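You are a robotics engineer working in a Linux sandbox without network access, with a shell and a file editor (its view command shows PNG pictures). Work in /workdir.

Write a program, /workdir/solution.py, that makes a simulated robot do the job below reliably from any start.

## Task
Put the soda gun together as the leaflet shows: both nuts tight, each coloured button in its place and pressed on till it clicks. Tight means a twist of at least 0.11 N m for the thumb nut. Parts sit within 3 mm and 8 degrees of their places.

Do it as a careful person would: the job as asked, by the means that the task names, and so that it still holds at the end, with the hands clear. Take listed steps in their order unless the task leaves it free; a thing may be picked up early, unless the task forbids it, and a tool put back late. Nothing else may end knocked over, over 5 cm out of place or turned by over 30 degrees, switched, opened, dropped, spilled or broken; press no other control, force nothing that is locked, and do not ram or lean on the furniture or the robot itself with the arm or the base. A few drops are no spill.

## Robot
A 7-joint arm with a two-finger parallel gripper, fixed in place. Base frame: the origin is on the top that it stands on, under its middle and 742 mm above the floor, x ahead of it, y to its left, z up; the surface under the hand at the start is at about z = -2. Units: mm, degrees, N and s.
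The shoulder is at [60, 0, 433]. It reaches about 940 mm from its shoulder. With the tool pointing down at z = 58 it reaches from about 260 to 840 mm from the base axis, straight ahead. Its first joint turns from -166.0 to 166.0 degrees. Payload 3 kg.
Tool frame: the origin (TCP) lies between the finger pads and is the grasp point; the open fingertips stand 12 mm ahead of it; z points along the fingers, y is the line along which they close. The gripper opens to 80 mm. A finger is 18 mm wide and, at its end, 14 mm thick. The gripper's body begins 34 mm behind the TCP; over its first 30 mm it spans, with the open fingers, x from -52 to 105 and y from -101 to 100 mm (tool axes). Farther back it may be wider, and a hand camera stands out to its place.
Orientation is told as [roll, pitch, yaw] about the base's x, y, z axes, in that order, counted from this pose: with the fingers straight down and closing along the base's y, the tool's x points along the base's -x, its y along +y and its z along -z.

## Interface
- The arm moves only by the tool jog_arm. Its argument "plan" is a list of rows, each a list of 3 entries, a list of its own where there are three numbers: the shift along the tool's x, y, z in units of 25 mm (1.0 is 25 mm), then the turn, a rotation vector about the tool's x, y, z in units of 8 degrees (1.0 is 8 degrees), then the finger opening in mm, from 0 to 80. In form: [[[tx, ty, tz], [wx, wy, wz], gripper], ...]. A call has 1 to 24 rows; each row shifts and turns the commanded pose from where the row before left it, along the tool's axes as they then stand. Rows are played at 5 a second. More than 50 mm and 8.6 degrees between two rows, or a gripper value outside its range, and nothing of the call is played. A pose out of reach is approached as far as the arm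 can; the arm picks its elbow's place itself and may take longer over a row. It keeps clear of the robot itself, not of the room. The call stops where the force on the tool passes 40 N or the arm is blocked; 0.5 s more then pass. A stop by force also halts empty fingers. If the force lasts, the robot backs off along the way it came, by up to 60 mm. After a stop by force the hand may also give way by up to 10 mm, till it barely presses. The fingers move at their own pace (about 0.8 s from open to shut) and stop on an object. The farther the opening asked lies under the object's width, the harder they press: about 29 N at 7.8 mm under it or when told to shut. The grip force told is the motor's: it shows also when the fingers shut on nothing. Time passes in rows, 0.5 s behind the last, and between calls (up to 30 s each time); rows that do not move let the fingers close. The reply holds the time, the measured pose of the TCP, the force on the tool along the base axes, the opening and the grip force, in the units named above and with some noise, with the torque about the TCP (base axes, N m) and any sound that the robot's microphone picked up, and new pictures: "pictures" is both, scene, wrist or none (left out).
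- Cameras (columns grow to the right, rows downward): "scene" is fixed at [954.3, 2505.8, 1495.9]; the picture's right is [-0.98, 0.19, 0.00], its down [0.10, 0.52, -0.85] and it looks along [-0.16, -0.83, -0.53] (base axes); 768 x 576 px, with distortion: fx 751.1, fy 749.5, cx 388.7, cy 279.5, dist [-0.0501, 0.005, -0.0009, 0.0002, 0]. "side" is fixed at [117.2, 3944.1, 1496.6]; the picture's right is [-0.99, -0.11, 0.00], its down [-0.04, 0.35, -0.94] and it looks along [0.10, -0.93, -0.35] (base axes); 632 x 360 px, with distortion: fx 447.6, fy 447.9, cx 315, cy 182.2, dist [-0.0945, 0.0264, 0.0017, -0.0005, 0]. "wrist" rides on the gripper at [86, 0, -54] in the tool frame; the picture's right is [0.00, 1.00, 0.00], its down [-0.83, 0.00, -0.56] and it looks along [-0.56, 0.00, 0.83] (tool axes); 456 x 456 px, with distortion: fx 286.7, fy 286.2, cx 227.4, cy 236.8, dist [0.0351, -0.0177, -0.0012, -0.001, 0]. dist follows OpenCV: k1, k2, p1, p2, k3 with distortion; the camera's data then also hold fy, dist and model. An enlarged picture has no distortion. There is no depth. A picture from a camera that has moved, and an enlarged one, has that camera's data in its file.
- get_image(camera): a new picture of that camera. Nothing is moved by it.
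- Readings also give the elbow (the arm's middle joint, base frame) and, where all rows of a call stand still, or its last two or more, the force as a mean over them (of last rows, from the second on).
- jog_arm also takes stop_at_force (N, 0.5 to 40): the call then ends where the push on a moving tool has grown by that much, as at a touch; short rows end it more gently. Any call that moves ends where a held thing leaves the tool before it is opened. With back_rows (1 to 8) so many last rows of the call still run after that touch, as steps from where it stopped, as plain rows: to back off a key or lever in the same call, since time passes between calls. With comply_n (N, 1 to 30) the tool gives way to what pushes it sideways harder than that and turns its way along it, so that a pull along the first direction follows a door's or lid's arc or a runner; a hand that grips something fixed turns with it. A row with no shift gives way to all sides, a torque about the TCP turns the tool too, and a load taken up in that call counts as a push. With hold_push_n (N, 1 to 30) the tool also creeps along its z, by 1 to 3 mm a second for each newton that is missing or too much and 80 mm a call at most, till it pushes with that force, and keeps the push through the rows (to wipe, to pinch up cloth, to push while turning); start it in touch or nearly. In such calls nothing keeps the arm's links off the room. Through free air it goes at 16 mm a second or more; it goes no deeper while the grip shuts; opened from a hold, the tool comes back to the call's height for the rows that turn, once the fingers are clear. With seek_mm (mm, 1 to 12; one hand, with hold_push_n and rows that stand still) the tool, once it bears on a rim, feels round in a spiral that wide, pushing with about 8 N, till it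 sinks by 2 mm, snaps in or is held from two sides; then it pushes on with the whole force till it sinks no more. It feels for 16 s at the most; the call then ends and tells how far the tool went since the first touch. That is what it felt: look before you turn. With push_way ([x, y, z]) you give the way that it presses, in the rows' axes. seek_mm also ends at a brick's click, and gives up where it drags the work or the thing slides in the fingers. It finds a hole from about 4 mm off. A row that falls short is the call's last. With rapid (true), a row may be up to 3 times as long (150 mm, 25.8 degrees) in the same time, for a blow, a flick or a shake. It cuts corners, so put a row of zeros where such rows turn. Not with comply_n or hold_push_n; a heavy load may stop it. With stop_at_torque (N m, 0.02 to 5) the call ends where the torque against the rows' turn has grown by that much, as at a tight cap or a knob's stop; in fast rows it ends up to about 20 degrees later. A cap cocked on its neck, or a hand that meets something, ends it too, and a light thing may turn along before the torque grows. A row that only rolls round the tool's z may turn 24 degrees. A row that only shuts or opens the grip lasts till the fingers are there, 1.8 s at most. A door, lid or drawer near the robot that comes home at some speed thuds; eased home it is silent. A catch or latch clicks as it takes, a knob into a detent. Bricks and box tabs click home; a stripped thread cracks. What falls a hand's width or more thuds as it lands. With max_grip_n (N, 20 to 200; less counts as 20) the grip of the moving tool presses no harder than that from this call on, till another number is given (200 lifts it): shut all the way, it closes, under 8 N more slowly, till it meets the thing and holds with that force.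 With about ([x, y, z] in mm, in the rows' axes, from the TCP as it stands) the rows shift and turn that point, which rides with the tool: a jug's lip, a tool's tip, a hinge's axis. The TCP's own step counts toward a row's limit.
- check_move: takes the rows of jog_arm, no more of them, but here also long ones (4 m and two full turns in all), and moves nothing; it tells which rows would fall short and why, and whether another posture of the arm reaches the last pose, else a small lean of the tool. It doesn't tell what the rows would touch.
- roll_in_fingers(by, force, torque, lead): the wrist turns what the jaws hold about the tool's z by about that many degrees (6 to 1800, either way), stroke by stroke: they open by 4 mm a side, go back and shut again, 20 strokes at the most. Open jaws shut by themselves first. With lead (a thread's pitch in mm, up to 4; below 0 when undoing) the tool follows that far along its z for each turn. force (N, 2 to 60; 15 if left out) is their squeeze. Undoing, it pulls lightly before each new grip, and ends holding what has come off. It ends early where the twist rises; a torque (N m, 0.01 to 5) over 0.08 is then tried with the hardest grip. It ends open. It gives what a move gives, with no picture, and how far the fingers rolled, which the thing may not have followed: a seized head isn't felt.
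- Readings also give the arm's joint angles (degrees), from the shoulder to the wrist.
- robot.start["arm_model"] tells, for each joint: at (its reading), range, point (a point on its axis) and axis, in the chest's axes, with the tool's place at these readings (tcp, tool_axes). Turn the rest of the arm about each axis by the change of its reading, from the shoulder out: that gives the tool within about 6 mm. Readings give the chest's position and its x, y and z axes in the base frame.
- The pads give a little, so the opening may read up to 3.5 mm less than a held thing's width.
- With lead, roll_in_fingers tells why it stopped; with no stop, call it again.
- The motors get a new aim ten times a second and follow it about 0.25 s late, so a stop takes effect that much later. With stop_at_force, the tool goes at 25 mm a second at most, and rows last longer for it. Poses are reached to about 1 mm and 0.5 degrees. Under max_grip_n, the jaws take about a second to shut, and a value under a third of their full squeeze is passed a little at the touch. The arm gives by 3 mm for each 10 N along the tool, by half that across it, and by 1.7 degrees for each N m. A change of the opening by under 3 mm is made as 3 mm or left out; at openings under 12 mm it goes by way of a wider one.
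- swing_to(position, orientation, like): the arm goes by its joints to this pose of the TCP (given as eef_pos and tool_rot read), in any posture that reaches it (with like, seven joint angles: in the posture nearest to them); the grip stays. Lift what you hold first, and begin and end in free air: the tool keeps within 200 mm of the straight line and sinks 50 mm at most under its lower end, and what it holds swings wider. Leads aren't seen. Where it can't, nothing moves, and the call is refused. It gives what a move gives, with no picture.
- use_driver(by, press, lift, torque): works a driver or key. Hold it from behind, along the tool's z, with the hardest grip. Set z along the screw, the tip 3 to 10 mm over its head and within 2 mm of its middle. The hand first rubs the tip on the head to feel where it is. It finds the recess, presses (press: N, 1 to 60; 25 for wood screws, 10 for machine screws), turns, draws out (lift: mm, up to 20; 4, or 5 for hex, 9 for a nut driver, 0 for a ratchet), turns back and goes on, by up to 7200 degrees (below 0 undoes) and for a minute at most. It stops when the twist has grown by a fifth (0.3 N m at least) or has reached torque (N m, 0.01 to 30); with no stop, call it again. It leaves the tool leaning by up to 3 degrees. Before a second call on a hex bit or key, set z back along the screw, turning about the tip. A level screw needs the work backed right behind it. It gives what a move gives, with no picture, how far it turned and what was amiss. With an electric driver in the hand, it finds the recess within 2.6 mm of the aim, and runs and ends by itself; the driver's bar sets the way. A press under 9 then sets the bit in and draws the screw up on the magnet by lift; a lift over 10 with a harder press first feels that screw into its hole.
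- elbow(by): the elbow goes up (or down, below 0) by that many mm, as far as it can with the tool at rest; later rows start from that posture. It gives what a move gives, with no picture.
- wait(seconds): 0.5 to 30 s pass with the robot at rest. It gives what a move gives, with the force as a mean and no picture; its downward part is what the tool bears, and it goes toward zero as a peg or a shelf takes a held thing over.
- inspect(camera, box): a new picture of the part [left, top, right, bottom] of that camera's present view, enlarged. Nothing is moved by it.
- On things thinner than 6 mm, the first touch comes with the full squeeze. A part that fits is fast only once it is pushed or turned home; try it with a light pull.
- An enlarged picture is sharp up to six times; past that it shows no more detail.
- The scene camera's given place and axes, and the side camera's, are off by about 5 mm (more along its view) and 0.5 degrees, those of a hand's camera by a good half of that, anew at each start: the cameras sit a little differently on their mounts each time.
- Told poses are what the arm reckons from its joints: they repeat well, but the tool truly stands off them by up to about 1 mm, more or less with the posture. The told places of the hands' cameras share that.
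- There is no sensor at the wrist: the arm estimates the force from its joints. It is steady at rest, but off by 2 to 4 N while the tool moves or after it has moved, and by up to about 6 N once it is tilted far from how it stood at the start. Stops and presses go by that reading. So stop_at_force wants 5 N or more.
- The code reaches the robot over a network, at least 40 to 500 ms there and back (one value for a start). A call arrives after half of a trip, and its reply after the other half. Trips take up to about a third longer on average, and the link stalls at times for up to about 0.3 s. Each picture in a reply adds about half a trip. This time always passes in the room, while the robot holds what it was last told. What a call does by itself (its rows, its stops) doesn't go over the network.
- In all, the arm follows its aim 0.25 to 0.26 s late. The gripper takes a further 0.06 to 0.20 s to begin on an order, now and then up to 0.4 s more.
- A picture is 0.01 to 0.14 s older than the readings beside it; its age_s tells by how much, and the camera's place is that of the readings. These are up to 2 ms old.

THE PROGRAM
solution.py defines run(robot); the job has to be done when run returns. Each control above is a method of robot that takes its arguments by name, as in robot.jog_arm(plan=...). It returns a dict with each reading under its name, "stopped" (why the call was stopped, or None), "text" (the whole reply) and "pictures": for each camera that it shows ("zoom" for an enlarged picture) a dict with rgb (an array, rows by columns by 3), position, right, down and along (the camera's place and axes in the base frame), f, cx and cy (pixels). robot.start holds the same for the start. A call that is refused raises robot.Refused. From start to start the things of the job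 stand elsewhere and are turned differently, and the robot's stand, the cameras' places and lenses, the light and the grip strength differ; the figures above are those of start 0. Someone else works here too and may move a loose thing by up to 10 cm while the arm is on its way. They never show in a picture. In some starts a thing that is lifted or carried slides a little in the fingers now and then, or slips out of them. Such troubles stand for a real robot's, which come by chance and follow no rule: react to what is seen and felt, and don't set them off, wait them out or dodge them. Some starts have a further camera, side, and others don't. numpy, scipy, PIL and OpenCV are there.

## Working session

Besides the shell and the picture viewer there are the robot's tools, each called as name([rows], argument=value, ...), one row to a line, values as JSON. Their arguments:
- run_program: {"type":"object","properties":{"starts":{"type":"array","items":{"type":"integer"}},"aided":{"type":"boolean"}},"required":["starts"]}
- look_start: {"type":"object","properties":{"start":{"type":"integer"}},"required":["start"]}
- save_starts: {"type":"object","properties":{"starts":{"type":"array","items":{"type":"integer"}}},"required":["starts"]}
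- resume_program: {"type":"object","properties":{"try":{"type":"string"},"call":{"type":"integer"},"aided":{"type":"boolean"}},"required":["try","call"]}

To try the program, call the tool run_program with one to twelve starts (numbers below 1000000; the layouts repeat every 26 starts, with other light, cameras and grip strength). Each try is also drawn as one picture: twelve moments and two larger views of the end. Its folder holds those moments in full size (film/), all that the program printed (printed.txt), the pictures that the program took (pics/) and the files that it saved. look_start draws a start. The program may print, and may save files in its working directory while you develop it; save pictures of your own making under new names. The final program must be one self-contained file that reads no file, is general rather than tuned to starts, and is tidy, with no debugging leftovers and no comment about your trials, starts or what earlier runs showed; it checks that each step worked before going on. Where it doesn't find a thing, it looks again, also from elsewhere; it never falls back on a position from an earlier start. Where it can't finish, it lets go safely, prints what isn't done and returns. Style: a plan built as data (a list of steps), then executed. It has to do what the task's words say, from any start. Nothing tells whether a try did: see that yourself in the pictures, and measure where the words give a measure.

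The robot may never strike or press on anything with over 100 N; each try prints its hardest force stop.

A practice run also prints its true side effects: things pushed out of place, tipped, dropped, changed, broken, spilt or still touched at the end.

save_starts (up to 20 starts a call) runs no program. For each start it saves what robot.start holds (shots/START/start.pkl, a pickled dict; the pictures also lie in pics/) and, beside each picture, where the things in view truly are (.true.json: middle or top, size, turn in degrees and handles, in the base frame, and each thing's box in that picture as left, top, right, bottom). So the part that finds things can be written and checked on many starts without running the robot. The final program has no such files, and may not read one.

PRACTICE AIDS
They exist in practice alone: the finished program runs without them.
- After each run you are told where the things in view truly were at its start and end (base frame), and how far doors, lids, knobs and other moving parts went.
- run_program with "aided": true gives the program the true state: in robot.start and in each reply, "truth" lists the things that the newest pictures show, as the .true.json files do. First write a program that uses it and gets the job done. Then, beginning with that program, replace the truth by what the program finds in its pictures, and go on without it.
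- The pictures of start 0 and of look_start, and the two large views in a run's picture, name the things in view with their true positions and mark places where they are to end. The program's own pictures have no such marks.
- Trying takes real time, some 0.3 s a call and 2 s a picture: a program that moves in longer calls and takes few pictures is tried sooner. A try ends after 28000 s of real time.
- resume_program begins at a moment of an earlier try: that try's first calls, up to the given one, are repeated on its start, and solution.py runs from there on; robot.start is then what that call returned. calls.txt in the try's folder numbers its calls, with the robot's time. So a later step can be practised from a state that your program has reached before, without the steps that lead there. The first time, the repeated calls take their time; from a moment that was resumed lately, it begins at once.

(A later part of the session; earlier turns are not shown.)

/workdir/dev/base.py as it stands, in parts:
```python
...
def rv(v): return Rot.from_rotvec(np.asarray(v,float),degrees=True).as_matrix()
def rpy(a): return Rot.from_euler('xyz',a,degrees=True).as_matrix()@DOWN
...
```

run_program(starts=[8,1,4,16], aided=true)

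```text
start 8: the program ran to its end; ended at 75 s after 49 calls; force stops 0; side effects: none; picture: runs/006_start8/film.png
truly, at the start (base frame, mm): valve middle [750.0, 472.0, 10.0], turned 38.0 degrees; valve middle [352.0, 355.0, 10.0], turned -173.0 degrees; valve middle [548.0, 424.0, 10.0], turned -83.0 degrees; valve middle [752.0, 378.0, 10.0], turned 148.0 degrees; valve middle [553.0, 116.0, 10.0], turned -90.0 degrees; button plate middle [634.0, 260.0, 10.0], turned -162.0 degrees; thumb nut middle [749.0, 320.0, 2.0], turned 114.0 degrees; thumb nut middle [515.0, 43.0, 2.0], turned 57.0 degrees; red button middle [324.0, 310.0, -1.0], turned -80.0 degrees; yellow button middle [195.0, 271.0, -1.0], turned 146.0 degrees; white button middle [593.0, 164.0, -1.0], turned 106.0 degrees; orange button middle [447.0, -4.0, -1.0], turned 159.0 degrees; green button middle [296.0, 10.0, -1.0], turned -28.0 degrees; blue button middle [373.0, 9.0, -1.0], turned -138.0 degrees; plate rest middle [634.0, 260.0, 0.0], turned -162.0 degrees; leaflet middle [748.0, 46.0, 135.0], turned -134.0 degrees
truly, at the end (base frame, mm): valve middle [750.0, 472.0, 10.0], turned 38.0 degrees; valve middle [352.0, 355.0, 10.0], turned -173.0 degrees; valve middle [548.0, 424.0, 10.0], turned -83.0 degrees; valve middle [752.0, 378.0, 10.0], turned 148.0 degrees; valve middle [553.0, 116.0, 10.0], turned -90.0 degrees; button plate middle [634.0, 260.0, 10.0], turned -162.0 degrees; thumb nut middle [749.0, 320.0, 2.0], turned 114.0 degrees; thumb nut middle [515.0, 43.0, 2.0], turned 57.0 degrees; red button middle [324.0, 310.0, -1.0], turned -80.0 degrees; yellow button middle [195.0, 271.0, -1.0], turned 146.0 degrees; white button middle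 [593.0, 164.0, -1.0], turned 106.0 degrees; orange button middle [447.0, -4.0, -1.0], turned 159.0 degrees; green button middle [296.0, 10.0, -1.0], turned -28.0 degrees; blue button middle [373.0, 9.0, -1.0], turned -138.0 degrees; leaflet middle [748.0, 46.0, 135.0], turned -134.0 degrees; plate rest middle [634.0, 260.0, 0.0], turned -162.0 degrees
514.1 220.7 331.3] d [0.  0.1 9.9] [0.0, 0.0, -0.1] dt 2.8 [-0.3, -0.7, -0.1]
10 [0. 0. 1.] {'stop_at_force': 6} -> [514.2 220.8 321. ] d [  0.1   0.1 -10.3] [0.0, 0.0, -0.1] dt 2.9 [-0.4, -0.6, 1.5]
10 [ 0.  0. -1.] {'stop_at_force': 6} -> [514.3 220.7 331.6] d [ 0.1 -0.1 10.6] [0.0, 0.0, -0.1] dt 2.8 [-0.7, 0.2, 0.8]
1 [0. 0. 1.] {'stop_at_force': 6} -> [513.9 220.8 330.1] d [-0.4  0.1 -1.5] [0.0, 0.0, -0.1] dt 1.0 [-0.7, 0.4, 1.4]
1 [0. 0. 1.] {'stop_at_force': 6} -> [514.1 220.8 329.2] d [ 0.2  0.  -0.9] [0.0, 0.0, -0.1] dt 1.1 [-0.3, 0.4, 1.7]
1 [0. 0. 1.] {'stop_at_force': 6} -> [514.3 220.7 328.3] d [ 0.2 -0.1 -0.9] [0.0, 0.0, -0.1] dt 1.0 [-0.2, 0.3, 1.8]
1 [0. 0. 1.] {'stop_at_force': 6} -> [514.4 220.8 327.1] d [ 0.1  0.1 -1.2] [0.0, 0.0, -0.1] dt 1.0 [-0.6, -0.1, 1.7]
1 [0. 0. 1.] {'stop_at_force': 6} -> [514.1 220.8 326.1] d [-0.3  0.  -1. ] [0.0, 0.0, -0.1] dt 1.0 [-0.4, 0.0, 1.9]
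1 [0. 0. 1.] {'stop_at_force': 6} -> [514.2 220.6 325.2] d [ 0.1 -0.2 -0.9] [0.0, 0.0, -0.1] dt 1.1 [-1.0, -0.1, 1.7]
10 [0. 0. 1.] {'comply_n': 5} -> [514.1 220.5 315.7] d [-0.1 -0.1 -9.5] [0.0, 0.0, -0.1] dt 2.8 [-1.0, 0.0, 1.5]
10 [ 0.  0. -1.] {'comply_n': 5} -> [514.1 220.4 324.9] d [ 0.  -0.1  9.2] [0.0, -0.1, -0.1] dt 2.8 [-1.0, -0.9, 0.2]
10 [0. 0. 1.] {'comply_n': 5} -> [514.1 220.6 315.2] d [ 0.   0.2 -9.7] [0.0, -0.1, -0.1] dt 3.0 [-0.9, -1.0, 1.8]
10 [ 0.  0. -1.] {'comply_n': 5} -> [514.3 220.5 325.7] d [ 0.2 -0.1 10.5] [0.0, -0.1, -0.1] dt 2.8 [-0.8, 0.1, -0.4]
3 [0 0 0] {'hold_push_n': 5} -> [514.3 220.4 318.7] d [ 0.  -0.1 -7. ] [0.0, 0.0, -0.1] dt 1.4 [0.2, -0.1, 1.2]
3 [0 0 0] {'hold_push_n': 5} -> [514.2 220.4 316.1] d [-0.1  0.  -2.6] [0.0, -0.1, -0.1] dt 1.4 [0.1, 0.3, 1.4]
1 [0 0 0] {} -> [514.2 220.3 316. ] d [ 0.  -0.1 -0.1] [0.0, 0.0, -4.2] dt 1.1 [0.6, 0.0, 0.8]
1 [0 0 0] {} -> [514.2 220.3 315.9] d [ 0.   0.  -0.1] [0.0, 0.0, -8.3] dt 1.0 [0.8, 0.0, 0.7]
1 [0 0 0] {} -> [514.2 220.3 315.9] d [0. 0. 0.] [0.0, 0.0, -12.1] dt 1.1 [0.2, -0.3, 0.8]
1 [0 0 0] {} -> [514.2 220.3 315.8] d [ 0.   0.  -0.1] [0.0, 0.0, -16.4] dt 1.0 [0.6, 0.0, 1.2]
[449.6  99.5 300.3] [0.0, 0.1, -0.1] 71.4 [24.8, -12.6, -11.0, 154.3, -3.7, 38.2, 17.1]
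[450.   99.4 319.9] [0.2, 0.0, 0.0] 72.6 [24.5, -15.3, -10.7, 153.4, -4.0, 41.6, 17.3]
[450.1  99.8 299.9] [0.2, 0.1, 0.0] 73.7 [21.3, -12.3, -7.3, 154.3, -2.3, 38.0, 16.0]
[449.9  99.8 320.3] [0.2, 0.0, 0.0] 74.9 [17.9, -15.0, -3.8, 153.4, -1.2, 41.6, 15.2]
real 37.21031594276428 9.685815334320068
0.43584585099999995
2

start 1: the program ran to its end; ended at 66 s after 49 calls; force stops 0; side effects: none; picture: runs/006_start1/film.png
truly, at the start (base frame, mm): valve middle [438.0, 210.0, 14.0], turned -165.0 degrees; valve middle [544.0, 349.0, 11.0], turned -120.0 degrees; valve middle [433.0, 435.0, 11.0], turned 174.0 degrees; valve middle [567.0, 401.0, 11.0], turned 19.0 degrees; valve middle [318.0, 226.0, 11.0], turned -169.0 degrees; valve middle [380.0, 325.0, 11.0], turned -82.0 degrees; button plate middle [696.0, 196.0, 9.0], turned -121.0 degrees; thumb nut middle [323.0, -107.0, 2.0], turned -100.0 degrees; thumb nut middle [434.0, 310.0, 2.0], turned 169.0 degrees; red button middle [531.0, 18.0, -1.0], turned 148.0 degrees; yellow button middle [547.0, 122.0, -1.0], turned 45.0 degrees; white button middle [260.0, -139.0, -1.0], turned -19.0 degrees; orange button middle [501.0, -94.0, -1.0], turned -12.0 degrees; green button middle [456.0, -109.0, -1.0], turned 146.0 degrees; blue button middle [496.0, -17.0, -1.0], turned -123.0 degrees
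truly, at the end (base frame, mm): valve middle [438.0, 210.0, 14.0], turned -165.0 degrees; valve middle [544.0, 349.0, 11.0], turned -120.0 degrees; valve middle [433.0, 435.0, 11.0], turned 174.0 degrees; valve middle [567.0, 401.0, 11.0], turned 19.0 degrees; valve middle [318.0, 226.0, 11.0], turned -169.0 degrees; valve middle [380.0, 325.0, 11.0], turned -82.0 degrees; button plate middle [696.0, 196.0, 9.0], turned -121.0 degrees; thumb nut middle [323.0, -107.0, 2.0], turned -100.0 degrees; thumb nut middle [434.0, 310.0, 2.0], turned 169.0 degrees; red button middle [531.0, 18.0, -1.0], turned 148.0 degrees; yellow button middle [547.0, 122.0, -1.0], turned 45.0 degrees; white button middle [260.0, -139.0, -1.0], turned -19.0 degrees; orange button middle [501.0, -94.0, -1.0], turned -12.0 degrees; green button middle [456.0, -109.0, -1.0], turned 146.0 degrees; blue button middle [496.0, -17.0, -1.0], turned -123.0 degrees; leaflet middle [768.0, -37.0, 136.0], turned -125.0 degrees
4.4 134.2 340.5] d [-0.5 -0.3 10.2] [0.0, 0.0, 0.0] dt 2.7 [0.5, -0.5, -0.5]
10 [0. 0. 1.] {'stop_at_force': 6} -> [404.6 134.3 330.2] d [  0.2   0.1 -10.3] [0.0, 0.0, 0.0] dt 2.6 [-0.8, 0.6, -0.5]
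10 [ 0.  0. -1.] {'stop_at_force': 6} -> [404.5 134.3 340.1] d [-0.1  0.   9.9] [0.0, 0.0, 0.0] dt 2.7 [-0.7, 1.1, -1.5]
1 [0. 0. 1.] {'stop_at_force': 6} -> [404.5 134.2 338.9] d [ 0.  -0.1 -1.2] [0.0, 0.0, 0.0] dt 0.8 [-2.0, 0.0, -0.9]
1 [0. 0. 1.] {'stop_at_force': 6} -> [404.5 134.3 337.9] d [ 0.   0.1 -1. ] [0.0, 0.0, 0.0] dt 0.8 [-0.7, 0.4, -0.3]
1 [0. 0. 1.] {'stop_at_force': 6} -> [404.4 134.1 337. ] d [-0.1 -0.2 -0.9] [0.0, 0.0, 0.0] dt 0.9 [-0.4, 0.2, -0.1]
1 [0. 0. 1.] {'stop_at_force': 6} -> [404.5 134.  335.8] d [ 0.1 -0.1 -1.2] [0.0, 0.0, 0.0] dt 0.8 [-0.6, 0.2, -0.6]
1 [0. 0. 1.] {'stop_at_force': 6} -> [404.7 134.1 334.9] d [ 0.2  0.1 -0.9] [0.0, 0.0, 0.0] dt 0.9 [-0.5, 1.1, 0.0]
1 [0. 0. 1.] {'stop_at_force': 6} -> [404.5 133.9 333.8] d [-0.2 -0.2 -1.1] [0.0, 0.0, 0.0] dt 0.8 [-0.5, 0.5, -0.6]
10 [0. 0. 1.] {'comply_n': 5} -> [404.2 134.5 324.1] d [-0.3  0.6 -9.7] [0.0, 0.0, 0.0] dt 2.7 [-0.9, 0.7, 0.2]
10 [ 0.  0. -1.] {'comply_n': 5} -> [404.3 134.2 334.2] d [ 0.1 -0.3 10.1] [0.0, 0.0, 0.0] dt 2.6 [-0.7, 0.6, -0.8]
10 [0. 0. 1.] {'comply_n': 5} -> [404.7 134.1 324.6] d [ 0.4 -0.1 -9.6] [0.0, 0.0, 0.0] dt 2.6 [0.1, -0.9, 0.9]
10 [ 0.  0. -1.] {'comply_n': 5} -> [404.5 134.3 333.8] d [-0.2  0.2  9.2] [0.0, 0.0, 0.0] dt 2.8 [-0.3, -0.1, 0.1]
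3 [0 0 0] {'hold_push_n': 5} -> [404.6 134.1 328. ] d [ 0.1 -0.2 -5.8] [0.0, 0.0, 0.0] dt 1.2 [-0.4, -0.2, 0.6]
3 [0 0 0] {'hold_push_n': 5} -> [404.4 134.6 322.7] d [-0.2  0.5 -5.3] [0.0, 0.0, 0.0] dt 1.2 [0.0, 0.2, -0.2]
1 [0 0 0] {} -> [404.4 134.8 322.7] d [0.  0.2 0. ] [0.0, 0.0, -4.1] dt 0.9 [0.3, 0.4, 0.0]
1 [0 0 0] {} -> [404.5 134.5 322.7] d [ 0.1 -0.3  0. ] [0.0, 0.0, -8.0] dt 0.8 [-0.9, -0.1, 0.4]
1 [0 0 0] {} -> [404.5 134.6 322.7] d [0.  0.1 0. ] [0.0, 0.0, -12.0] dt 0.9 [-0.8, 0.4, -0.8]
1 [0 0 0] {} -> [404.4 134.8 322.6] d [-0.1  0.2 -0.1] [0.0, 0.0, -16.1] dt 0.8 [-1.0, 0.7, -0.1]
[449.9 100.2 299.8] [-0.1, -0.1, 0.1] 62.7 [21.9, -12.3, -7.8, 154.4, -2.9, 37.9, 16.5]
[449.9 100.  320.4] [-0.1, -0.2, -0.1] 63.6 [21.6, -15.2, -7.4, 153.5, -3.2, 41.5, 16.9]
[450.1  99.9 300. ] [-0.1, -0.1, -0.1] 64.6 [17.9, -12.3, -3.7, 154.4, -1.5, 37.8, 15.6]
[449.9 100.2 320.2] [-0.1, -0.2, -0.1] 65.5 [17.8, -15.1, -3.5, 153.5, -1.7, 41.5, 15.7]
real 33.18048930168152 7.5134053230285645
0.46166849800000004
2

start 4: the program ran to its end; ended at 75 s after 49 calls; force stops 0; side effects: none; picture: runs/006_start4/film.png
truly, at the start (base frame, mm): valve middle [168.0, 355.0, 10.0], turned -178.0 degrees; valve middle [498.0, 371.0, 10.0], turned -144.0 degrees; valve middle [459.0, 294.0, 10.0], turned 86.0 degrees; valve middle [416.0, 101.0, 10.0], turned 92.0 degrees; valve middle [464.0, 333.0, 10.0], turned 115.0 degrees; valve middle [403.0, 183.0, 13.0], turned -34.0 degrees; button plate middle [305.0, 333.0, 8.0], turned -5.0 degrees; thumb nut middle [297.0, 62.0, 1.0], turned -71.0 degrees; thumb nut middle [793.0, 231.0, 1.0], turned 40.0 degrees; red button middle [798.0, 337.0, -2.0], turned -124.0 degrees; yellow button middle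 [534.0, 378.0, -2.0], turned 78.0 degrees; white button middle [727.0, 92.0, -2.0], turned 102.0 degrees; orange button middle [518.0, 54.0, -2.0], turned -49.0 degrees; green button middle [552.0, 99.0, -2.0], turned -9.0 degrees; blue button middle [514.0, 322.0, -2.0], turned 132.0 degrees
truly, at the end (base frame, mm): 
.] {'stop_at_force': 6} -> [476.1  82.2 357.6] d [ 0.1  0.2 10.8] [0.0, 0.0, 0.0] dt 2.9 [-0.2, 0.1, -1.1]
10 [0. 0. 1.] {'stop_at_force': 6} -> [476.   81.9 347.3] d [ -0.1  -0.3 -10.3] [0.0, 0.0, 0.0] dt 2.8 [0.8, 1.5, 3.3]
10 [ 0.  0. -1.] {'stop_at_force': 6} -> [475.9  82.1 357. ] d [-0.1  0.2  9.7] [0.0, 0.0, 0.0] dt 2.9 [1.5, 1.3, -0.4]
1 [0. 0. 1.] {'stop_at_force': 6} -> [476.1  81.7 355.8] d [ 0.2 -0.4 -1.2] [0.0, 0.0, 0.0] dt 1.0 [1.3, 2.1, 1.0]
1 [0. 0. 1.] {'stop_at_force': 6} -> [475.9  82.1 354.8] d [-0.2  0.4 -1. ] [0.0, 0.0, 0.0] dt 1.0 [0.6, 2.3, 1.7]
1 [0. 0. 1.] {'stop_at_force': 6} -> [476.1  82.  353.7] d [ 0.2 -0.1 -1.1] [0.0, 0.0, 0.0] dt 1.1 [0.5, 2.2, 2.2]
1 [0. 0. 1.] {'stop_at_force': 6} -> [475.9  81.9 352.9] d [-0.2 -0.1 -0.8] [0.0, 0.0, 0.0] dt 1.0 [0.3, 2.4, 2.0]
1 [0. 0. 1.] {'stop_at_force': 6} -> [476.   82.  352.5] d [ 0.1  0.1 -0.4] [0.0, 0.0, 0.0] dt 1.0 [0.7, 2.4, 2.3]
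1 [0. 0. 1.] {'stop_at_force': 6} -> [476.1  81.8 351.5] d [ 0.1 -0.2 -1. ] [0.0, 0.0, 0.0] dt 1.1 [0.2, 2.8, 2.1]
10 [0. 0. 1.] {'comply_n': 5} -> [476.   81.9 341.8] d [-0.1  0.1 -9.7] [0.0, 0.0, 0.0] dt 2.9 [0.8, 1.9, 0.8]
10 [ 0.  0. -1.] {'comply_n': 5} -> [476.2  81.9 351.5] d [0.2 0.  9.7] [0.0, 0.0, 0.0] dt 2.8 [-0.7, -0.5, 0.1]
10 [0. 0. 1.] {'comply_n': 5} -> [476.2  81.9 341.1] d [  0.    0.  -10.4] [0.0, 0.0, 0.0] dt 2.9 [0.3, -0.1, 2.2]
10 [ 0.  0. -1.] {'comply_n': 5} -> [476.3  81.7 351.2] d [ 0.1 -0.2 10.1] [0.0, 0.0, 0.0] dt 2.8 [0.0, -0.7, 0.5]
3 [0 0 0] {'hold_push_n': 5} -> [476.1  82.1 346.3] d [-0.2  0.4 -4.9] [0.0, 0.0, 0.0] dt 1.5 [0.0, 0.3, 1.2]
3 [0 0 0] {'hold_push_n': 5} -> [475.6  82.2 342.8] d [-0.5  0.1 -3.5] [0.0, 0.0, 0.0] dt 1.4 [-0.1, 0.9, 1.4]
1 [0 0 0] {} -> [475.9  82.3 343. ] d [0.3 0.1 0.2] [-0.4, 0.2, -3.6] dt 1.1 [0.9, 2.3, 0.6]
1 [0 0 0] {} -> [475.7  82.4 342.8] d [-0.2  0.1 -0.2] [-0.4, 0.2, -7.9] dt 1.0 [1.3, 0.8, 0.4]
1 [0 0 0] {} -> [475.8  82.3 342.8] d [ 0.1 -0.1  0. ] [-0.4, 0.2, -11.8] dt 1.1 [1.1, -1.3, 1.4]
1 [0 0 0] {} -> [475.8  82.3 342.8] d [0. 0. 0.] [-0.4, 0.2, -15.6] dt 1.1 [0.2, 1.3, 0.9]
[449.5 100.  300.2] [-0.1, 0.2, 0.1] 71.5 [18.0, -12.3, -3.7, 154.2, -1.4, 38.3, 15.4]
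[450.1  99.7 320.3] [0.0, 0.0, -0.1] 72.6 [17.8, -15.0, -3.6, 153.3, -1.4, 41.7, 15.5]
[449.6  99.7 299.4] [0.0, 0.1, -0.1] 73.8 [17.8, -12.2, -3.6, 154.3, -1.2, 38.0, 15.4]
[449.8  99.7 320.3] [0.0, 0.0, -0.1] 74.9 [17.6, -15.0, -3.4, 153.4, -1.4, 41.7, 15.5]
real 37.93673872947693 16.81173801422119
0.45621211799999994
2

start 16: the program ran to its end; ended at 63 s after 49 calls; force stops 0; side effects: none; picture: runs/006_start16/film.png
truly, at the start (base frame, mm): valve middle [442.0, 250.0, 20.0], turned -2.0 degrees; valve middle [533.0, 330.0, 17.0], turned -42.0 degrees; valve middle [775.0, 350.0, 17.0], turned -83.0 degrees; valve middle [453.0, 366.0, 17.0], turned 138.0 degrees; valve middle [502.0, 524.0, 17.0], turned -11.0 degrees; valve middle [599.0, 135.0, 17.0], turned 37.0 degrees; button plate middle [676.0, 230.0, 15.0], turned -110.0 degrees; thumb nut middle [472.0, 66.0, 8.0], turned -132.0 degrees; thumb nut middle [522.0, 138.0, 8.0], turned 75.0 degrees; red button middle [584.0, 13.0, 5.0], turned -40.0 degrees; yellow button middle [259.0, 174.0, 5.0], turned -46.0 degrees; white button middle [382.0, -91.0, 5.0], turned -131.0 degrees; orange button middle [454.0, -2.0, 5.0], turned 144.0 degrees; green button middle [333.0, 287.0, 5.0], turned -73.0 degrees; blue button middle [560.0, 62.0, 5.0], turned 163.0 degrees; leaflet middle [748.0, -11.0, 139.0], turned -129.0 degrees
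truly, at the end (base frame, mm): valve middle [442.0, 250.0, 20.0], turned -2.0 degrees; valve middle [533.0, 330.0, 17.0], turned -42.0 degrees; valve middle [775.0, 350.0, 17.0], turned -83.0 degrees; valve middle [453.0, 366.0, 17.0], turned 138.0 degrees; valve middle [502.0, 524.0, 17.0], turned -11.0 degrees; valve middle [599.0, 135.0, 17.0], turned 37.0 degrees; button plate middle [676.0, 230.0, 15.0], turned -110.0 degrees; thumb nut middle [472.0, 66.0, 8.0], turned -132.0 degrees; thumb nut middle [522.0, 138.0, 8.0], turned 75.0 degrees; red button middle [584.0, 13.0, 5.0], turned -40.0 degrees; yellow button middle [259.0, 174.0, 5.0], turned -46.0 degrees; white button middle [382.0, -91.0, 5.0], turned -131.0 degrees; orange button middle [454.0, -2.0, 5.0], turned 144.0 degrees; green button middle [333.0, 287.0, 5.0], turned -73.0 degrees; blue button middle [560.0, 62.0, 5.0], turned 163.0 degrees; leaflet middle [748.0, -11.0, 139.0], turned -129.0 degrees
_at_force': 6} -> [468.9 116.9 300.8] d [0.  0.  9.6] [0.0, 0.0, 0.0] dt 2.6 [-0.5, 0.1, -0.9]
10 [0. 0. 1.] {'stop_at_force': 6} -> [468.9 116.9 291. ] d [ 0.   0.  -9.8] [0.0, 0.1, 0.0] dt 2.5 [0.2, 0.0, 1.1]
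10 [ 0.  0. -1.] {'stop_at_force': 6} -> [468.9 116.9 300.9] d [0.  0.  9.9] [0.0, 0.0, 0.0] dt 2.6 [-0.2, -0.5, -1.0]
1 [0. 0. 1.] {'stop_at_force': 6} -> [469.1 116.9 299.7] d [ 0.2  0.  -1.2] [0.0, 0.0, 0.0] dt 0.9 [-0.1, -0.6, -0.1]
1 [0. 0. 1.] {'stop_at_force': 6} -> [468.9 117.  298.8] d [-0.2  0.1 -0.9] [0.0, 0.0, 0.0] dt 0.8 [-0.1, -1.0, -0.1]
1 [0. 0. 1.] {'stop_at_force': 6} -> [468.9 116.9 297.6] d [ 0.  -0.1 -1.2] [0.0, 0.0, 0.0] dt 0.7 [-0.3, -0.8, 0.3]
1 [0. 0. 1.] {'stop_at_force': 6} -> [468.8 116.8 296.5] d [-0.1 -0.1 -1.1] [0.0, 0.0, 0.0] dt 0.9 [-0.1, -0.8, 0.4]
1 [0. 0. 1.] {'stop_at_force': 6} -> [468.9 116.9 295.4] d [ 0.1  0.1 -1.1] [0.0, 0.0, 0.0] dt 0.7 [0.1, -0.6, 0.2]
1 [0. 0. 1.] {'stop_at_force': 6} -> [469.  116.9 295.5] d [0.1 0.  0.1] [0.0, 0.0, 0.0] dt 0.8 [0.2, -0.4, 0.4]
10 [0. 0. 1.] {'comply_n': 5} -> [469.2 116.9 284.8] d [  0.2   0.  -10.7] [0.0, 0.0, 0.0] dt 2.7 [-0.5, -0.4, 0.5]
10 [ 0.  0. -1.] {'comply_n': 5} -> [469.1 117.2 294.8] d [-0.1  0.3 10. ] [0.0, 0.0, 0.0] dt 2.6 [0.1, -0.2, -0.5]
10 [0. 0. 1.] {'comply_n': 5} -> [469.  117.1 284.9] d [-0.1 -0.1 -9.9] [0.0, 0.0, 0.0] dt 2.6 [-0.2, 0.1, 1.4]
10 [ 0.  0. -1.] {'comply_n': 5} -> [468.8 117.  294.9] d [-0.2 -0.1 10. ] [0.0, 0.0, 0.0] dt 2.6 [-0.2, -0.2, -1.2]
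3 [0 0 0] {'hold_push_n': 5} -> [468.3 117.2 288.3] d [-0.5  0.2 -6.6] [0.0, 0.0, 0.0] dt 1.1 [0.0, -0.8, 1.3]
3 [0 0 0] {'hold_push_n': 5} -> [468.9 117.2 285.8] d [ 0.6  0.  -2.5] [0.0, 0.0, 0.0] dt 1.2 [0.3, -1.0, 1.6]
1 [0 0 0] {} -> [468.9 117.4 285.8] d [0.  0.2 0. ] [0.0, 0.0, -3.9] dt 0.8 [0.1, -0.4, 1.6]
1 [0 0 0] {} -> [468.9 117.4 285.7] d [ 0.   0.  -0.1] [0.0, 0.0, -8.1] dt 0.8 [0.9, -1.0, 1.2]
1 [0 0 0] {} -> [468.9 117.2 285.7] d [ 0.  -0.2  0. ] [0.0, 0.0, -12.1] dt 0.8 [0.6, -0.8, 1.3]
1 [0 0 0] {} -> [469.  117.1 285.6] d [ 0.1 -0.1 -0.1] [0.0, 0.0, -16.1] dt 0.8 [0.4, -0.4, 2.0]
[449.8 100.  300.3] [0.1, -0.2, 0.4] 60.2 [21.9, -12.5, -7.8, 154.5, -2.6, 37.7, 15.9]
[449.8 100.4 320.8] [0.1, -0.2, 0.2] 61.0 [21.6, -15.3, -7.5, 153.5, -2.9, 41.5, 16.3]
[450.1  99.8 299.9] [0.1, -0.1, 0.2] 61.9 [18.3, -12.3, -4.1, 154.4, -1.3, 37.7, 15.1]
[450.  100.  320.7] [0.1, -0.2, 0.2] 62.8 [18.2, -15.2, -3.9, 153.5, -1.5, 41.4, 15.2]
real 32.028419733047485 10.731508493423462
0.336011197
2
```

```bash
cd /workdir; ls runs; cat runs/006_start8/printed.txt; tail -n 3 runs/00[6-9]*/printed.txt
```

```text
002_start1
004_start8
005_start8
006_start1
006_start16
006_start4
006_start8
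move t 1.3 [517.1 215.6 331.3] err [-0.5 -0.2 -0.4] [ 0.   0.  -0.1] F [-0.1, -0.8, 0.6] [0.13, 0.11, 0.24] w 79.9 0.2 None ['mean force: [-0.16, -0.81, 0.38]', "joints allow a turn about the tool's z of: [90.0, -230.0]"]
1 [0.1 0.  0. ] {} -> [516.7 215.4 331. ] d [0.1 0.  0.1] [0.0, 0.0, -0.1] dt 1.1 [-0.3, -0.7, 0.6]
1 [0.1 0.  0. ] {} -> [516.7 215.4 331. ] d [0. 0. 0.] [0.0, 0.0, -0.1] dt 1.1 [-0.1, -0.7, 0.5]
1 [0.1 0.  0. ] {} -> [516.7 215.4 331. ] d [0. 0. 0.] [0.0, 0.0, -0.1] dt 1.1 [-0.2, -0.8, 0.5]
1 [0.1 0.  0. ] {} -> [516.7 215.4 331. ] d [0. 0. 0.] [0.0, 0.0, -0.1] dt 1.0 [-0.1, -0.7, 0.6]
1 [0.1 0.  0. ] {} -> [516.7 215.4 331. ] d [0. 0. 0.] [0.0, 0.0, -0.1] dt 1.1 [-0.1, -0.8, 0.6]
1 [0.5 0.  0. ] {} -> [515.8 215.3 331.3] d [-0.9 -0.1  0.3] [0.0, 0.0, -0.1] dt 1.0 [-0.2, -0.7, 0.2]
1 [0.5 0.  0. ] {} -> [515.9 215.4 331.4] d [0.1 0.1 0.1] [0.0, 0.0, -0.1] dt 1.1 [-0.2, -0.7, 0.3]
1 [0.5 0.  0. ] {} -> [514.7 215.3 331.1] d [-1.2 -0.1 -0.3] [0.0, 0.0, -0.1] dt 1.0 [0.2, -0.8, 0.7]
1 [0.5 0.  0. ] {} -> [514.8 215.3 331.1] d [0.1 0.  0. ] [0.0, 0.0, -0.1] dt 1.0 [0.2, -0.8, 0.6]
1 [0.5 0.  0. ] {} -> [513.8 215.3 331. ] d [-1.   0.  -0.1] [0.0, -0.1, -0.1] dt 1.0 [0.4, -0.5, 0.2]
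5 [0 0 0] {} -> [513.8 215.3 331. ] d [0. 0. 0.] [0.0, 0.0, -0.1] dt 1.8 [0.4, -0.5, 0.4]
3 [0. 1. 0.] {} -> [513.9 216.4 331.1] d [0.1 1.1 0.1] [0.0, 0.0, -0.1] dt 1.5 [0.6, -0.9, 0.2]
3 [0. 1. 0.] {} -> [513.8 217.3 330.9] d [-0.1  0.9 -0.2] [0.0, 0.0, -0.1] dt 1.4 [0.7, -1.0, -0.3]
3 [0. 1. 0.] {} -> [513.7 218.4 330.9] d [-0.1  1.1  0. ] [0.0, 0.0, -0.1] dt 1.4 [0.4, -1.3, 0.2]
3 [0. 1. 0.] {} -> [514.3 220.  331. ] d [0.6 1.6 0.1] [0.0, 0.0, -0.1] dt 1.5 [0.1, -1.1, 0.2]
3 [0. 1. 0.] {} -> [514.3 220.8 330.9] d [ 0.   0.8 -0.1] [0.0, 0.0, -0.1] dt 1.4 [-0.2, -1.0, 0.1]
2 [0. 0. 5.] {} -> [514.6 220.7 321.3] d [ 0.3 -0.1 -9.6] [0.0, 0.0, -0.1] dt 1.2 [-0.2, -0.2, 1.1]
2 [ 0.  0. -5.] {} -> [514.3 220.9 331.3] d [-0.3  0.2 10. ] [0.0, 0.0, -0.1] dt 1.2 [-0.2, -0.3, -0.8]
2 [0. 0. 5.] {} -> [514.4 220.7 321. ] d [  0.1  -0.2 -10.3] [0.0, 0.0, -0.1] dt 1.3 [0.2, -0.2, 0.6]
2 [ 0.  0. -5.] {} -> [514.5 220.9 331.2] d [ 0.1  0.2 10.2] [0.0, 0.0, -0.1] dt 1.2 [0.2, -0.1, -0.4]
2 [0. 0. 5.] {} -> [514.4 220.8 321.1] d [ -0.1  -0.1 -10.1] [0.0, 0.0, -0.1] dt 1.2 [0.2, 0.7, 1.7]
2 [ 0.  0. -5.] {} -> [514.4 220.8 331.6] d [ 0.   0.  10.5] [0.0, 0.0, -0.1] dt 1.3 [-0.6, -0.3, -0.4]
10 [0. 0. 1.] {'stop_at_force': 6} -> [514.3 220.8 321.4] d [ -0.1   0.  -10.2] [0.0, 0.0, -0.1] dt 2.9 [-0.7, -0.4, 1.6]
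10 [ 0.  0. -1.] {'stop_at_force': 6} -> [514.2 220.9 331.1] d [-0.1  0.1  9.7] [0.0, 0.0, -0.1] dt 2.8 [0.1, -1.0, -0.2]
10 [0. 0. 1.] {'stop_at_force': 6} -> [514.1 220.6 321.4] d [-0.1 -0.3 -9.7] [0.0, 0.0, -0.1] dt 2.8 [-0.2, -0.4, 1.6]
10 [ 0.  0. -1.] {'stop_at_force': 6} -> [514.1 220.7 331.3] d [0.  0.1 9.9] [0.0, 0.0, -0.1] dt 2.8 [-0.3, -0.7, -0.1]
10 [0. 0. 1.] {'stop_at_force': 6} -> [514.2 220.8 321. ] d [  0.1   0.1 -10.3] [0.0, 0.0, -0.1] dt 2.9 [-0.4, -0.6, 1.5]
10 [ 0.  0. -1.] {'stop_at_force': 6} -> [514.3 220.7 331.6] d [ 0.1 -0.1 10.6] [0.0, 0.0, -0.1] dt 2.8 [-0.7, 0.2, 0.8]
1 [0. 0. 1.] {'stop_at_force': 6} -> [513.9 220.8 330.1] d [-0.4  0.1 -1.5] [0.0, 0.0, -0.1] dt 1.0 [-0.7, 0.4, 1.4]
1 [0. 0. 1.] {'stop_at_force': 6} -> [514.1 220.8 329.2] d [ 0.2  0.  -0.9] [0.0, 0.0, -0.1] dt 1.1 [-0.3, 0.4, 1.7]
1 [0. 0. 1.] {'stop_at_force': 6} -> [514.3 220.7 328.3] d [ 0.2 -0.1 -0.9] [0.0, 0.0, -0.1] dt 1.0 [-0.2, 0.3, 1.8]
1 [0. 0. 1.] {'stop_at_force': 6} -> [514.4 220.8 327.1] d [ 0.1  0.1 -1.2] [0.0, 0.0, -0.1] dt 1.0 [-0.6, -0.1, 1.7]
1 [0. 0. 1.] {'stop_at_force': 6} -> [514.1 220.8 326.1] d [-0.3  0.  -1. ] [0.0, 0.0, -0.1] dt 1.0 [-0.4, 0.0, 1.9]
1 [0. 0. 1.] {'stop_at_force': 6} -> [514.2 220.6 325.2] d [ 0.1 -0.2 -0.9] [0.0, 0.0, -0.1] dt 1.1 [-1.0, -0.1, 1.7]
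10 [0. 0. 1.] {'comply_n': 5} -> [514.1 220.5 315.7] d [-0.1 -0.1 -9.5] [0.0, 0.0, -0.1] dt 2.8 [-1.0, 0.0, 1.5]
10 [ 0.  0. -1.] {'comply_n': 5} -> [514.1 220.4 324.9] d [ 0.  -0.1  9.2] [0.0, -0.1, -0.1] dt 2.8 [-1.0, -0.9, 0.2]
10 [0. 0. 1.] {'comply_n': 5} -> [514.1 220.6 315.2] d [ 0.   0.2 -9.7] [0.0, -0.1, -0.1] dt 3.0 [-0.9, -1.0, 1.8]
10 [ 0.  0. -1.] {'comply_n': 5} -> [514.3 220.5 325.7] d [ 0.2 -0.1 10.5] [0.0, -0.1, -0.1] dt 2.8 [-0.8, 0.1, -0.4]
3 [0 0 0] {'hold_push_n': 5} -> [514.3 220.4 318.7] d [ 0.  -0.1 -7. ] [0.0, 0.0, -0.1] dt 1.4 [0.2, -0.1, 1.2]
3 [0 0 0] {'hold_push_n': 5} -> [514.2 220.4 316.1] d [-0.1  0.  -2.6] [0.0, -0.1, -0.1] dt 1.4 [0.1, 0.3, 1.4]
1 [0 0 0] {} -> [514.2 220.3 316. ] d [ 0.  -0.1 -0.1] [0.0, 0.0, -4.2] dt 1.1 [0.6, 0.0, 0.8]
1 [0 0 0] {} -> [514.2 220.3 315.9] d [ 0.   0.  -0.1] [0.0, 0.0, -8.3] dt 1.0 [0.8, 0.0, 0.7]
1 [0 0 0] {} -> [514.2 220.3 315.9] d [0. 0. 0.] [0.0, 0.0, -12.1] dt 1.1 [0.2, -0.3, 0.8]
1 [0 0 0] {} -> [514.2 220.3 315.8] d [ 0.   0.  -0.1] [0.0, 0.0, -16.4] dt 1.0 [0.6, 0.0, 1.2]
[449.6  99.5 300.3] [0.0, 0.1, -0.1] 71.4 [24.8, -12.6, -11.0, 154.3, -3.7, 38.2, 17.1]
[450.   99.4 319.9] [0.2, 0.0, 0.0] 72.6 [24.5, -15.3, -10.7, 153.4, -4.0, 41.6, 17.3]
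[450.1  99.8 299.9] [0.2, 0.1, 0.0] 73.7 [21.3, -12.3, -7.3, 154.3, -2.3, 38.0, 16.0]
[449.9  99.8 320.3] [0.2, 0.0, 0.0] 74.9 [17.9, -15.0, -3.8, 153.4, -1.2, 41.6, 15.2]
real 37.21031594276428 9.685815334320068
0.43584585099999995
2
==> runs/006_start1/printed.txt <==
real 33.18048930168152 7.5134053230285645
0.46166849800000004
2

==> runs/006_start16/printed.txt <==
real 32.028419733047485 10.731508493423462
0.336011197
2

==> runs/006_start4/printed.txt <==
real 37.93673872947693 16.81173801422119
0.45621211799999994
2

==> runs/006_start8/printed.txt <==
real 37.21031594276428 9.685815334320068
0.43584585099999995
2
```

```bash
cd /workdir; cat > tmp/m1.py <<'E'
import sys; sys.path.insert(0,'dev')
from base import *
from scipy.optimize import least_squares
for i in range(0,26,3):
    s=pickle.load(open(f'shots/{i}/start.pkl','rb')); w=s['pictures']['wrist']; R=rpy(s['tool_rot'])
    print(i,R.T@(w['position']-s['eef_pos']),np.round(R.T@w['along'],3).tolist(),w['f'],w['fy'],w['cx'],w['cy'],w['dist'].tolist(),s['chest position'])
L=[l for l in pickle.load(open('runs/005_start8/log.pkl','rb')) if l['tag']=='gun' and l['kind']=='zoom']
obs=[]
for l in L:
    g=cv2.GaussianBlur(l['rgb'].astype(np.float32).mean(2),(0,0),1)
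    bg=cv2.morphologyEx(g,cv2.MORPH_CLOSE,cv2.getStructuringElement(cv2.MORPH_ELLIPSE,(61,61)))
    m=(g<0.6*bg).astype(np.uint8)
    es=[]
    for c in cv2.findContours(m,cv2.RETR_EXTERNAL,cv2.CHAIN_APPROX_NONE)[0]:
        if len(c)<40: continue
        e=cv2.fitEllipse(c); a=cv2.contourArea(c)
        if abs(a/(np.pi/4*e[1][0]*e[1][1])-1)<0.05 and e[1][1]>33 and g[int(e[0][1]),int(e[0][0])]<15: es.append(e)
    print(len(es),[np.round(e[1][1],1) for e in es], l['f'], g.min(), )
    obs.append((l,es))
pickle.dump(obs,open('tmp/obs.pkl','wb'))
def cam(l,x):
    A=np.stack([l['right'],l['down'],l['along']],1)
    return l['position']+A@x[:3],A@rv(x[3:6]),l['f']*(1+x[6])
def proj(l,x,P):
    c,A,f=cam(l,x); v=(P-c)@A
    return v[...,:2]/v[...,2:]*f+[l['cx'],l['cy']]
def holes(g): return g[:3]+np.array([[i*g[4],j*g[5],0] for i in(-1,0,1) for j in(-.5,.5)])@rv([0,0,g[3]]).T
l,es=obs[1]
c,A,f=cam(l,np.zeros(7)); u=np.array([e[0] for e in es]); d=np.c_[(u-[l['cx'],l['cy']])/f,np.ones(len(u))]@A.T
print(c+d*((75-c[2])/d[:,2])[:,None])
P=c+d*((75-c[2])/d[:,2])[:,None]
def res(z):
    out=[]
    for l,es in obs:
        if len(es)<6: continue
        q=proj(l,z[:7],holes(z[7:])); u=np.array([e[0] for e in es])
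        sh=u.mean(0)-q.mean(0)
        k=np.linalg.norm(u[:,None]-q-sh,axis=2).argmin(1)
        out.append((u-q[k]).ravel())
    return np.concatenate(out+[z[:7]/[3,3,3,.3,.3,.3,.01]*0.5])
s=least_squares(res,np.r_[np.zeros(7),P.mean(0),46,27,25],x_scale='jac'); print(np.round(s.x,3).tolist(),s.fun.std()); print(s.fun[:-7].reshape(-1,6,2).mean(1).T, s.fun[:-7].reshape(-1,6,2).std(1).T)
pickle.dump(s.x,open('tmp/x.pkl','wb'))
E
python3 tmp/m1.py
```

```text
0 [ 85.9   1.4 -54.8] [-0.562, 0.0, 0.827] 286.7 286.2 227.4 236.8 [0.0351, -0.0177, -0.0012, -0.001, 0.0] [0.1, 0.0, 433.0]
3 [ 85.9    0.8  -54.85] [-0.562, -0.0, 0.827] 286.7 286.2 227.4 236.8 [0.0351, -0.0177, -0.0012, -0.001, 0.0] [-0.2, -0.1, 433.2]
6 [ 86.     1.45 -55.  ] [-0.561, 0.001, 0.828] 286.7 286.2 227.4 236.8 [0.0351, -0.0177, -0.0012, -0.001, 0.0] [-0.1, -0.2, 433.0]
9 [ 85.9    0.85 -54.7 ] [-0.561, 0.0, 0.828] 286.7 286.2 227.4 236.8 [0.0351, -0.0177, -0.0012, -0.001, 0.0] [0.0, -0.0, 433.1]
12 [ 86.    1.  -54.6] [-0.563, -0.0, 0.827] 286.7 286.2 227.4 236.8 [0.0351, -0.0177, -0.0012, -0.001, 0.0] [-0.0, 0.0, 432.9]
15 [ 86.1   1.3 -54.9] [-0.563, 0.0, 0.827] 286.7 286.2 227.4 236.8 [0.0351, -0.0177, -0.0012, -0.001, 0.0] [-0.1, -0.0, 432.9]
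18 [ 85.8    0.95 -55.2 ] [-0.562, -0.001, 0.827] 286.7 286.2 227.4 236.8 [0.0351, -0.0177, -0.0012, -0.001, 0.0] [0.2, 0.1, 432.8]
21 [ 86.1    0.95 -54.9 ] [-0.563, 0.002, 0.826] 286.7 286.2 227.4 236.8 [0.0351, -0.0177, -0.0012, -0.001, 0.0] [0.0, 0.1, 432.8]
24 [ 85.8    1.2  -54.95] [-0.561, 0.0, 0.828] 286.7 286.2 227.4 236.8 [0.0351, -0.0177, -0.0012, -0.001, 0.0] [0.0, -0.0, 432.8]
6 [np.float64(39.6), np.float64(40.1), np.float64(42.4), np.float64(42.8), np.float64(46.6), np.float64(46.2)] 627.0 0.16966602
6 [np.float64(40.3), np.float64(40.2), np.float64(40.8), np.float64(40.2), np.float64(40.5), np.float64(40.5)] 627.0 2.1545777
6 [np.float64(38.0), np.float64(38.6), np.float64(38.7), np.float64(40.3), np.float64(40.8), np.float64(41.7)] 630.0 0.27808613
6 [np.float64(35.4), np.float64(37.5), np.float64(37.0), np.float64(39.0), np.float64(39.7), np.float64(41.0)] 624.0 0.17474122
6 [np.float64(39.7), np.float64(41.5), np.float64(42.3), np.float64(43.6), np.float64(45.9), np.float64(47.4)] 627.0 0.25380504
6 [np.float64(40.6), np.float64(39.9), np.float64(39.5), np.float64(44.0), np.float64(43.4), np.float64(42.0)] 630.0 0.30957133
6 [np.float64(36.6), np.float64(36.3), np.float64(36.7), np.float64(39.7), np.float64(39.9), np.float64(39.9)] 743.7 0.7812953
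6 [np.float64(36.7), np.float64(36.6), np.float64(36.5), np.float64(39.9), np.float64(40.1), np.float64(39.9)] 743.7 0.75494486
6 [np.float64(38.0), np.float64(38.3), np.float64(39.4), np.float64(41.9), np.float64(42.4), np.float64(43.1)] 743.7 0.7045145
[[527.01 314.44  75.  ]
 [508.82 330.77  75.  ]
 [510.2  295.56  75.  ]
 [491.74 312.3   75.  ]
 [492.59 276.65  75.  ]
 [474.49 293.13  75.  ]]
[-4.285, -6.146, -4.912, -0.717, 0.215, -0.973, -0.015, 499.039, 297.023, 61.651, 48.739, 28.429, 27.542] 0.9693858541165714
[[-0.43  0.06  0.44  1.03 -0.29 -0.81 -0.37 -0.43  0.8 ]
 [ 0.23 -0.34  1.08  0.12 -0.55  0.22 -1.35 -1.32  2.  ]] [[0.31 0.54 0.25 0.39 0.25 0.19 0.39 0.37 0.76]
 [0.56 0.53 0.16 0.62 0.51 0.29 0.7  0.73 0.73]]
```

```bash
cd /workdir; cat > tmp/m2.py <<'E'
import sys; sys.path.insert(0,'dev')
from base import *
from scipy.optimize import least_squares
obs=pickle.load(open('tmp/obs.pkl','rb'))
for l,es in obs:
    print(l['R'].T@(l['position']-l['p']),np.round(l['R'].T@l['along'],3).tolist(),np.round(l['R'].T@l['right'],3).tolist(),l['box'],l['f'],l['cx'],l['cy'])
def cam(l,x):
    A=np.stack([l['right'],l['down'],l['along']],1)
    return l['position']+A@x[:3],A@rv(x[3:6]),l['f']*(1+x[6])
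def proj(l,x,P):
    c,A,f=cam(l,x); v=(P-c)@A
    return (v[...,:2]/v[...,2:]+x[7:9])*f*[1,1+x[9]]+[l['cx'],l['cy']]
def holes(g): return g[:3]+np.array([[i*g[4],j*g[5],0] for i in(-1,0,1) for j in(-.5,.5)])@(rv([0,0,g[3]])@rv([g[6],g[7],0])).T
for pri in ([3,3,3,.3,.3,.3,1e-5,1e-5,1e-5,1e-5,1e-3,1e-3],[3,3,3,.3,.3,.3,1e-5,1e-5,1e-5,1e-5,10,10],[3,3,3,.3,.3,.3,.1,.1,.1,.1,1e-3,1e-3],[3,3,3,.3,.3,.3,.1,.1,.1,.1,10,10]):
  def res(z):
    out=[]
    for l,es in obs:
        q=proj(l,z[:10],holes(z[10:])); u=np.array([e[0] for e in es])
        sh=u.mean(0)-q.mean(0)
        k=np.linalg.norm(u[:,None]-q-sh,axis=2).argmin(1)
        out.append((u-q[k]).ravel())
    return np.concatenate(out+[np.r_[z[:10],z[16:]]/pri*0.3])
  s=least_squares(res,np.r_[np.zeros(10),499,297,62,48,27,27,0,0],x_scale='jac'); print(np.round(s.x,3).tolist(),s.fun.std()); print(s.fun[:-12].reshape(-1,6,2).mean(1).T,'\n', s.fun[:-12].reshape(-1,6,2).std(1).T)
E
python3 tmp/m2.py | sed 's/np.float64//g'
```

```text
[ 86.1    1.07 -54.74] [-0.563, 0.001, 0.827] [-0.0, 1.0, -0.002] [(122.33097140077186), (132.7444299153295), (330.6034537655196), (341.01691228007724)] 627.0 230.7 228.2
[ 85.95   1.1  -54.94] [-0.564, 0.002, 0.826] [0.001, 1.0, -0.002] [(124.40806091085989), (132.1865285274292), (333.54207176603387), (341.3205393826032)] 627.0 225.3 228.2
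[ 85.95   1.19 -54.9 ] [-0.56, 0.001, 0.828] [0.002, 1.0, -0.0] [(123.7686294772254), (133.99258070961122), (330.87917655816887), (341.1031277905547)] 630.0 229.6 227.2
[ 86.     1.15 -54.6 ] [-0.561, 0.0, 0.828] [0.0, 1.0, 0.0] [(122.20422069108153), (132.87071932850276), (331.377870257282), (342.0443688947032)] 624.0 229.6 227.2
[ 86.09   1.06 -54.55] [-0.563, 0.0, 0.826] [0.0, 1.0, 0.0] [(123.05441398887741), (133.25844706066505), (331.9496720722412), (342.1537051440288)] 627.0 228.5 226.1
[ 85.95   1.05 -54.7 ] [-0.564, -0.002, 0.826] [-0.001, 1.0, 0.001] [(123.52504197811257), (132.36550212354757), (331.5504509709731), (340.3909111164081)] 630.0 228.5 229.3
[ 85.84   1.22 -54.7 ] [-0.561, -0.0, 0.828] [-0.001, 1.0, -0.0] [(141.41756425749492), (148.4178595370483), (317.7217700298839), (324.7220653094372)] 743.7 223.6 229.7
[ 85.85   1.04 -54.7 ] [-0.561, 0.001, 0.828] [0.001, 1.0, -0.001] [(141.65365516797533), (148.40987023126303), (317.9606668629996), (324.71688192628733)] 743.7 223.6 229.7
[ 86.19   1.29 -54.75] [-0.564, 0.0, 0.826] [0.001, 1.0, 0.0] [(138.99632045407924), (148.7876186548064), (314.87981600069037), (324.67111420141754)] 743.7 231.3 229.7
[-4.436, -6.255, -6.641, -0.756, 0.246, -1.124, -0.0, 0.0, -0.0, 0.0, 499.196, 297.147, 61.606, 48.907, 28.221, 27.344, -0.0, 0.0] 0.9343243752954619
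[[-0.44  0.    0.42  0.98 -0.21 -0.87 -0.31 -0.36  0.79]
 [ 0.16 -0.26  1.06  0.05 -0.6   0.25 -1.3  -1.26  1.99]] 
 [[0.26 0.55 0.24 0.37 0.28 0.16 0.43 0.41 0.87]
 [0.66 0.52 0.15 0.57 0.6  0.31 0.76 0.78 0.8 ]]
[-4.44, -6.272, -6.651, -0.761, 0.246, -1.128, -0.0, 0.0, -0.0, 0.0, 499.198, 297.144, 61.613, 48.91, 28.222, 27.34, -0.17, 0.003] 0.9328211052375381
[[-0.43  0.01  0.42  0.97 -0.21 -0.87 -0.31 -0.37  0.79]
 [ 0.15 -0.26  1.05  0.05 -0.61  0.25 -1.29 -1.26  1.99]] 
 [[0.26 0.55 0.23 0.37 0.27 0.17 0.42 0.4  0.87]
 [0.66 0.52 0.09 0.56 0.62 0.38 0.73 0.76 0.85]]
[-4.485, -7.973, -9.715, 1.06, 0.53, -1.078, -0.074, 0.006, -0.039, 0.012, 498.267, 295.214, 62.793, 48.841, 30.62, 29.671, -0.0, 0.0] 0.8650551709432568
[[-0.59  0.01  0.19  0.73 -0.1  -0.45 -0.2  -0.26  0.64]
 [ 0.2  -0.09  0.84 -0.25 -0.43 -0.1  -1.11 -1.08  2.05]] 
 [[0.33 0.39 0.34 0.53 0.24 0.23 0.56 0.53 0.77]
 [0.24 0.79 0.07 0.49 0.32 0.21 0.79 0.82 0.8 ]]
[-4.505, -8.04, -9.709, 1.082, 0.512, -1.093, -0.079, 0.006, -0.039, 0.012, 498.218, 295.085, 62.869, 48.851, 30.775, 29.812, -0.271, 0.101] 0.8594236337470132
[[-0.57  0.04  0.18  0.7  -0.1  -0.45 -0.2  -0.26  0.63]
 [ 0.21 -0.09  0.83 -0.24 -0.41 -0.13 -1.09 -1.07  2.01]] 
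 [[0.36 0.39 0.34 0.55 0.22 0.26 0.57 0.54 0.78]
 [0.31 0.8  0.15 0.43 0.36 0.34 0.65 0.68 1.  ]]
```

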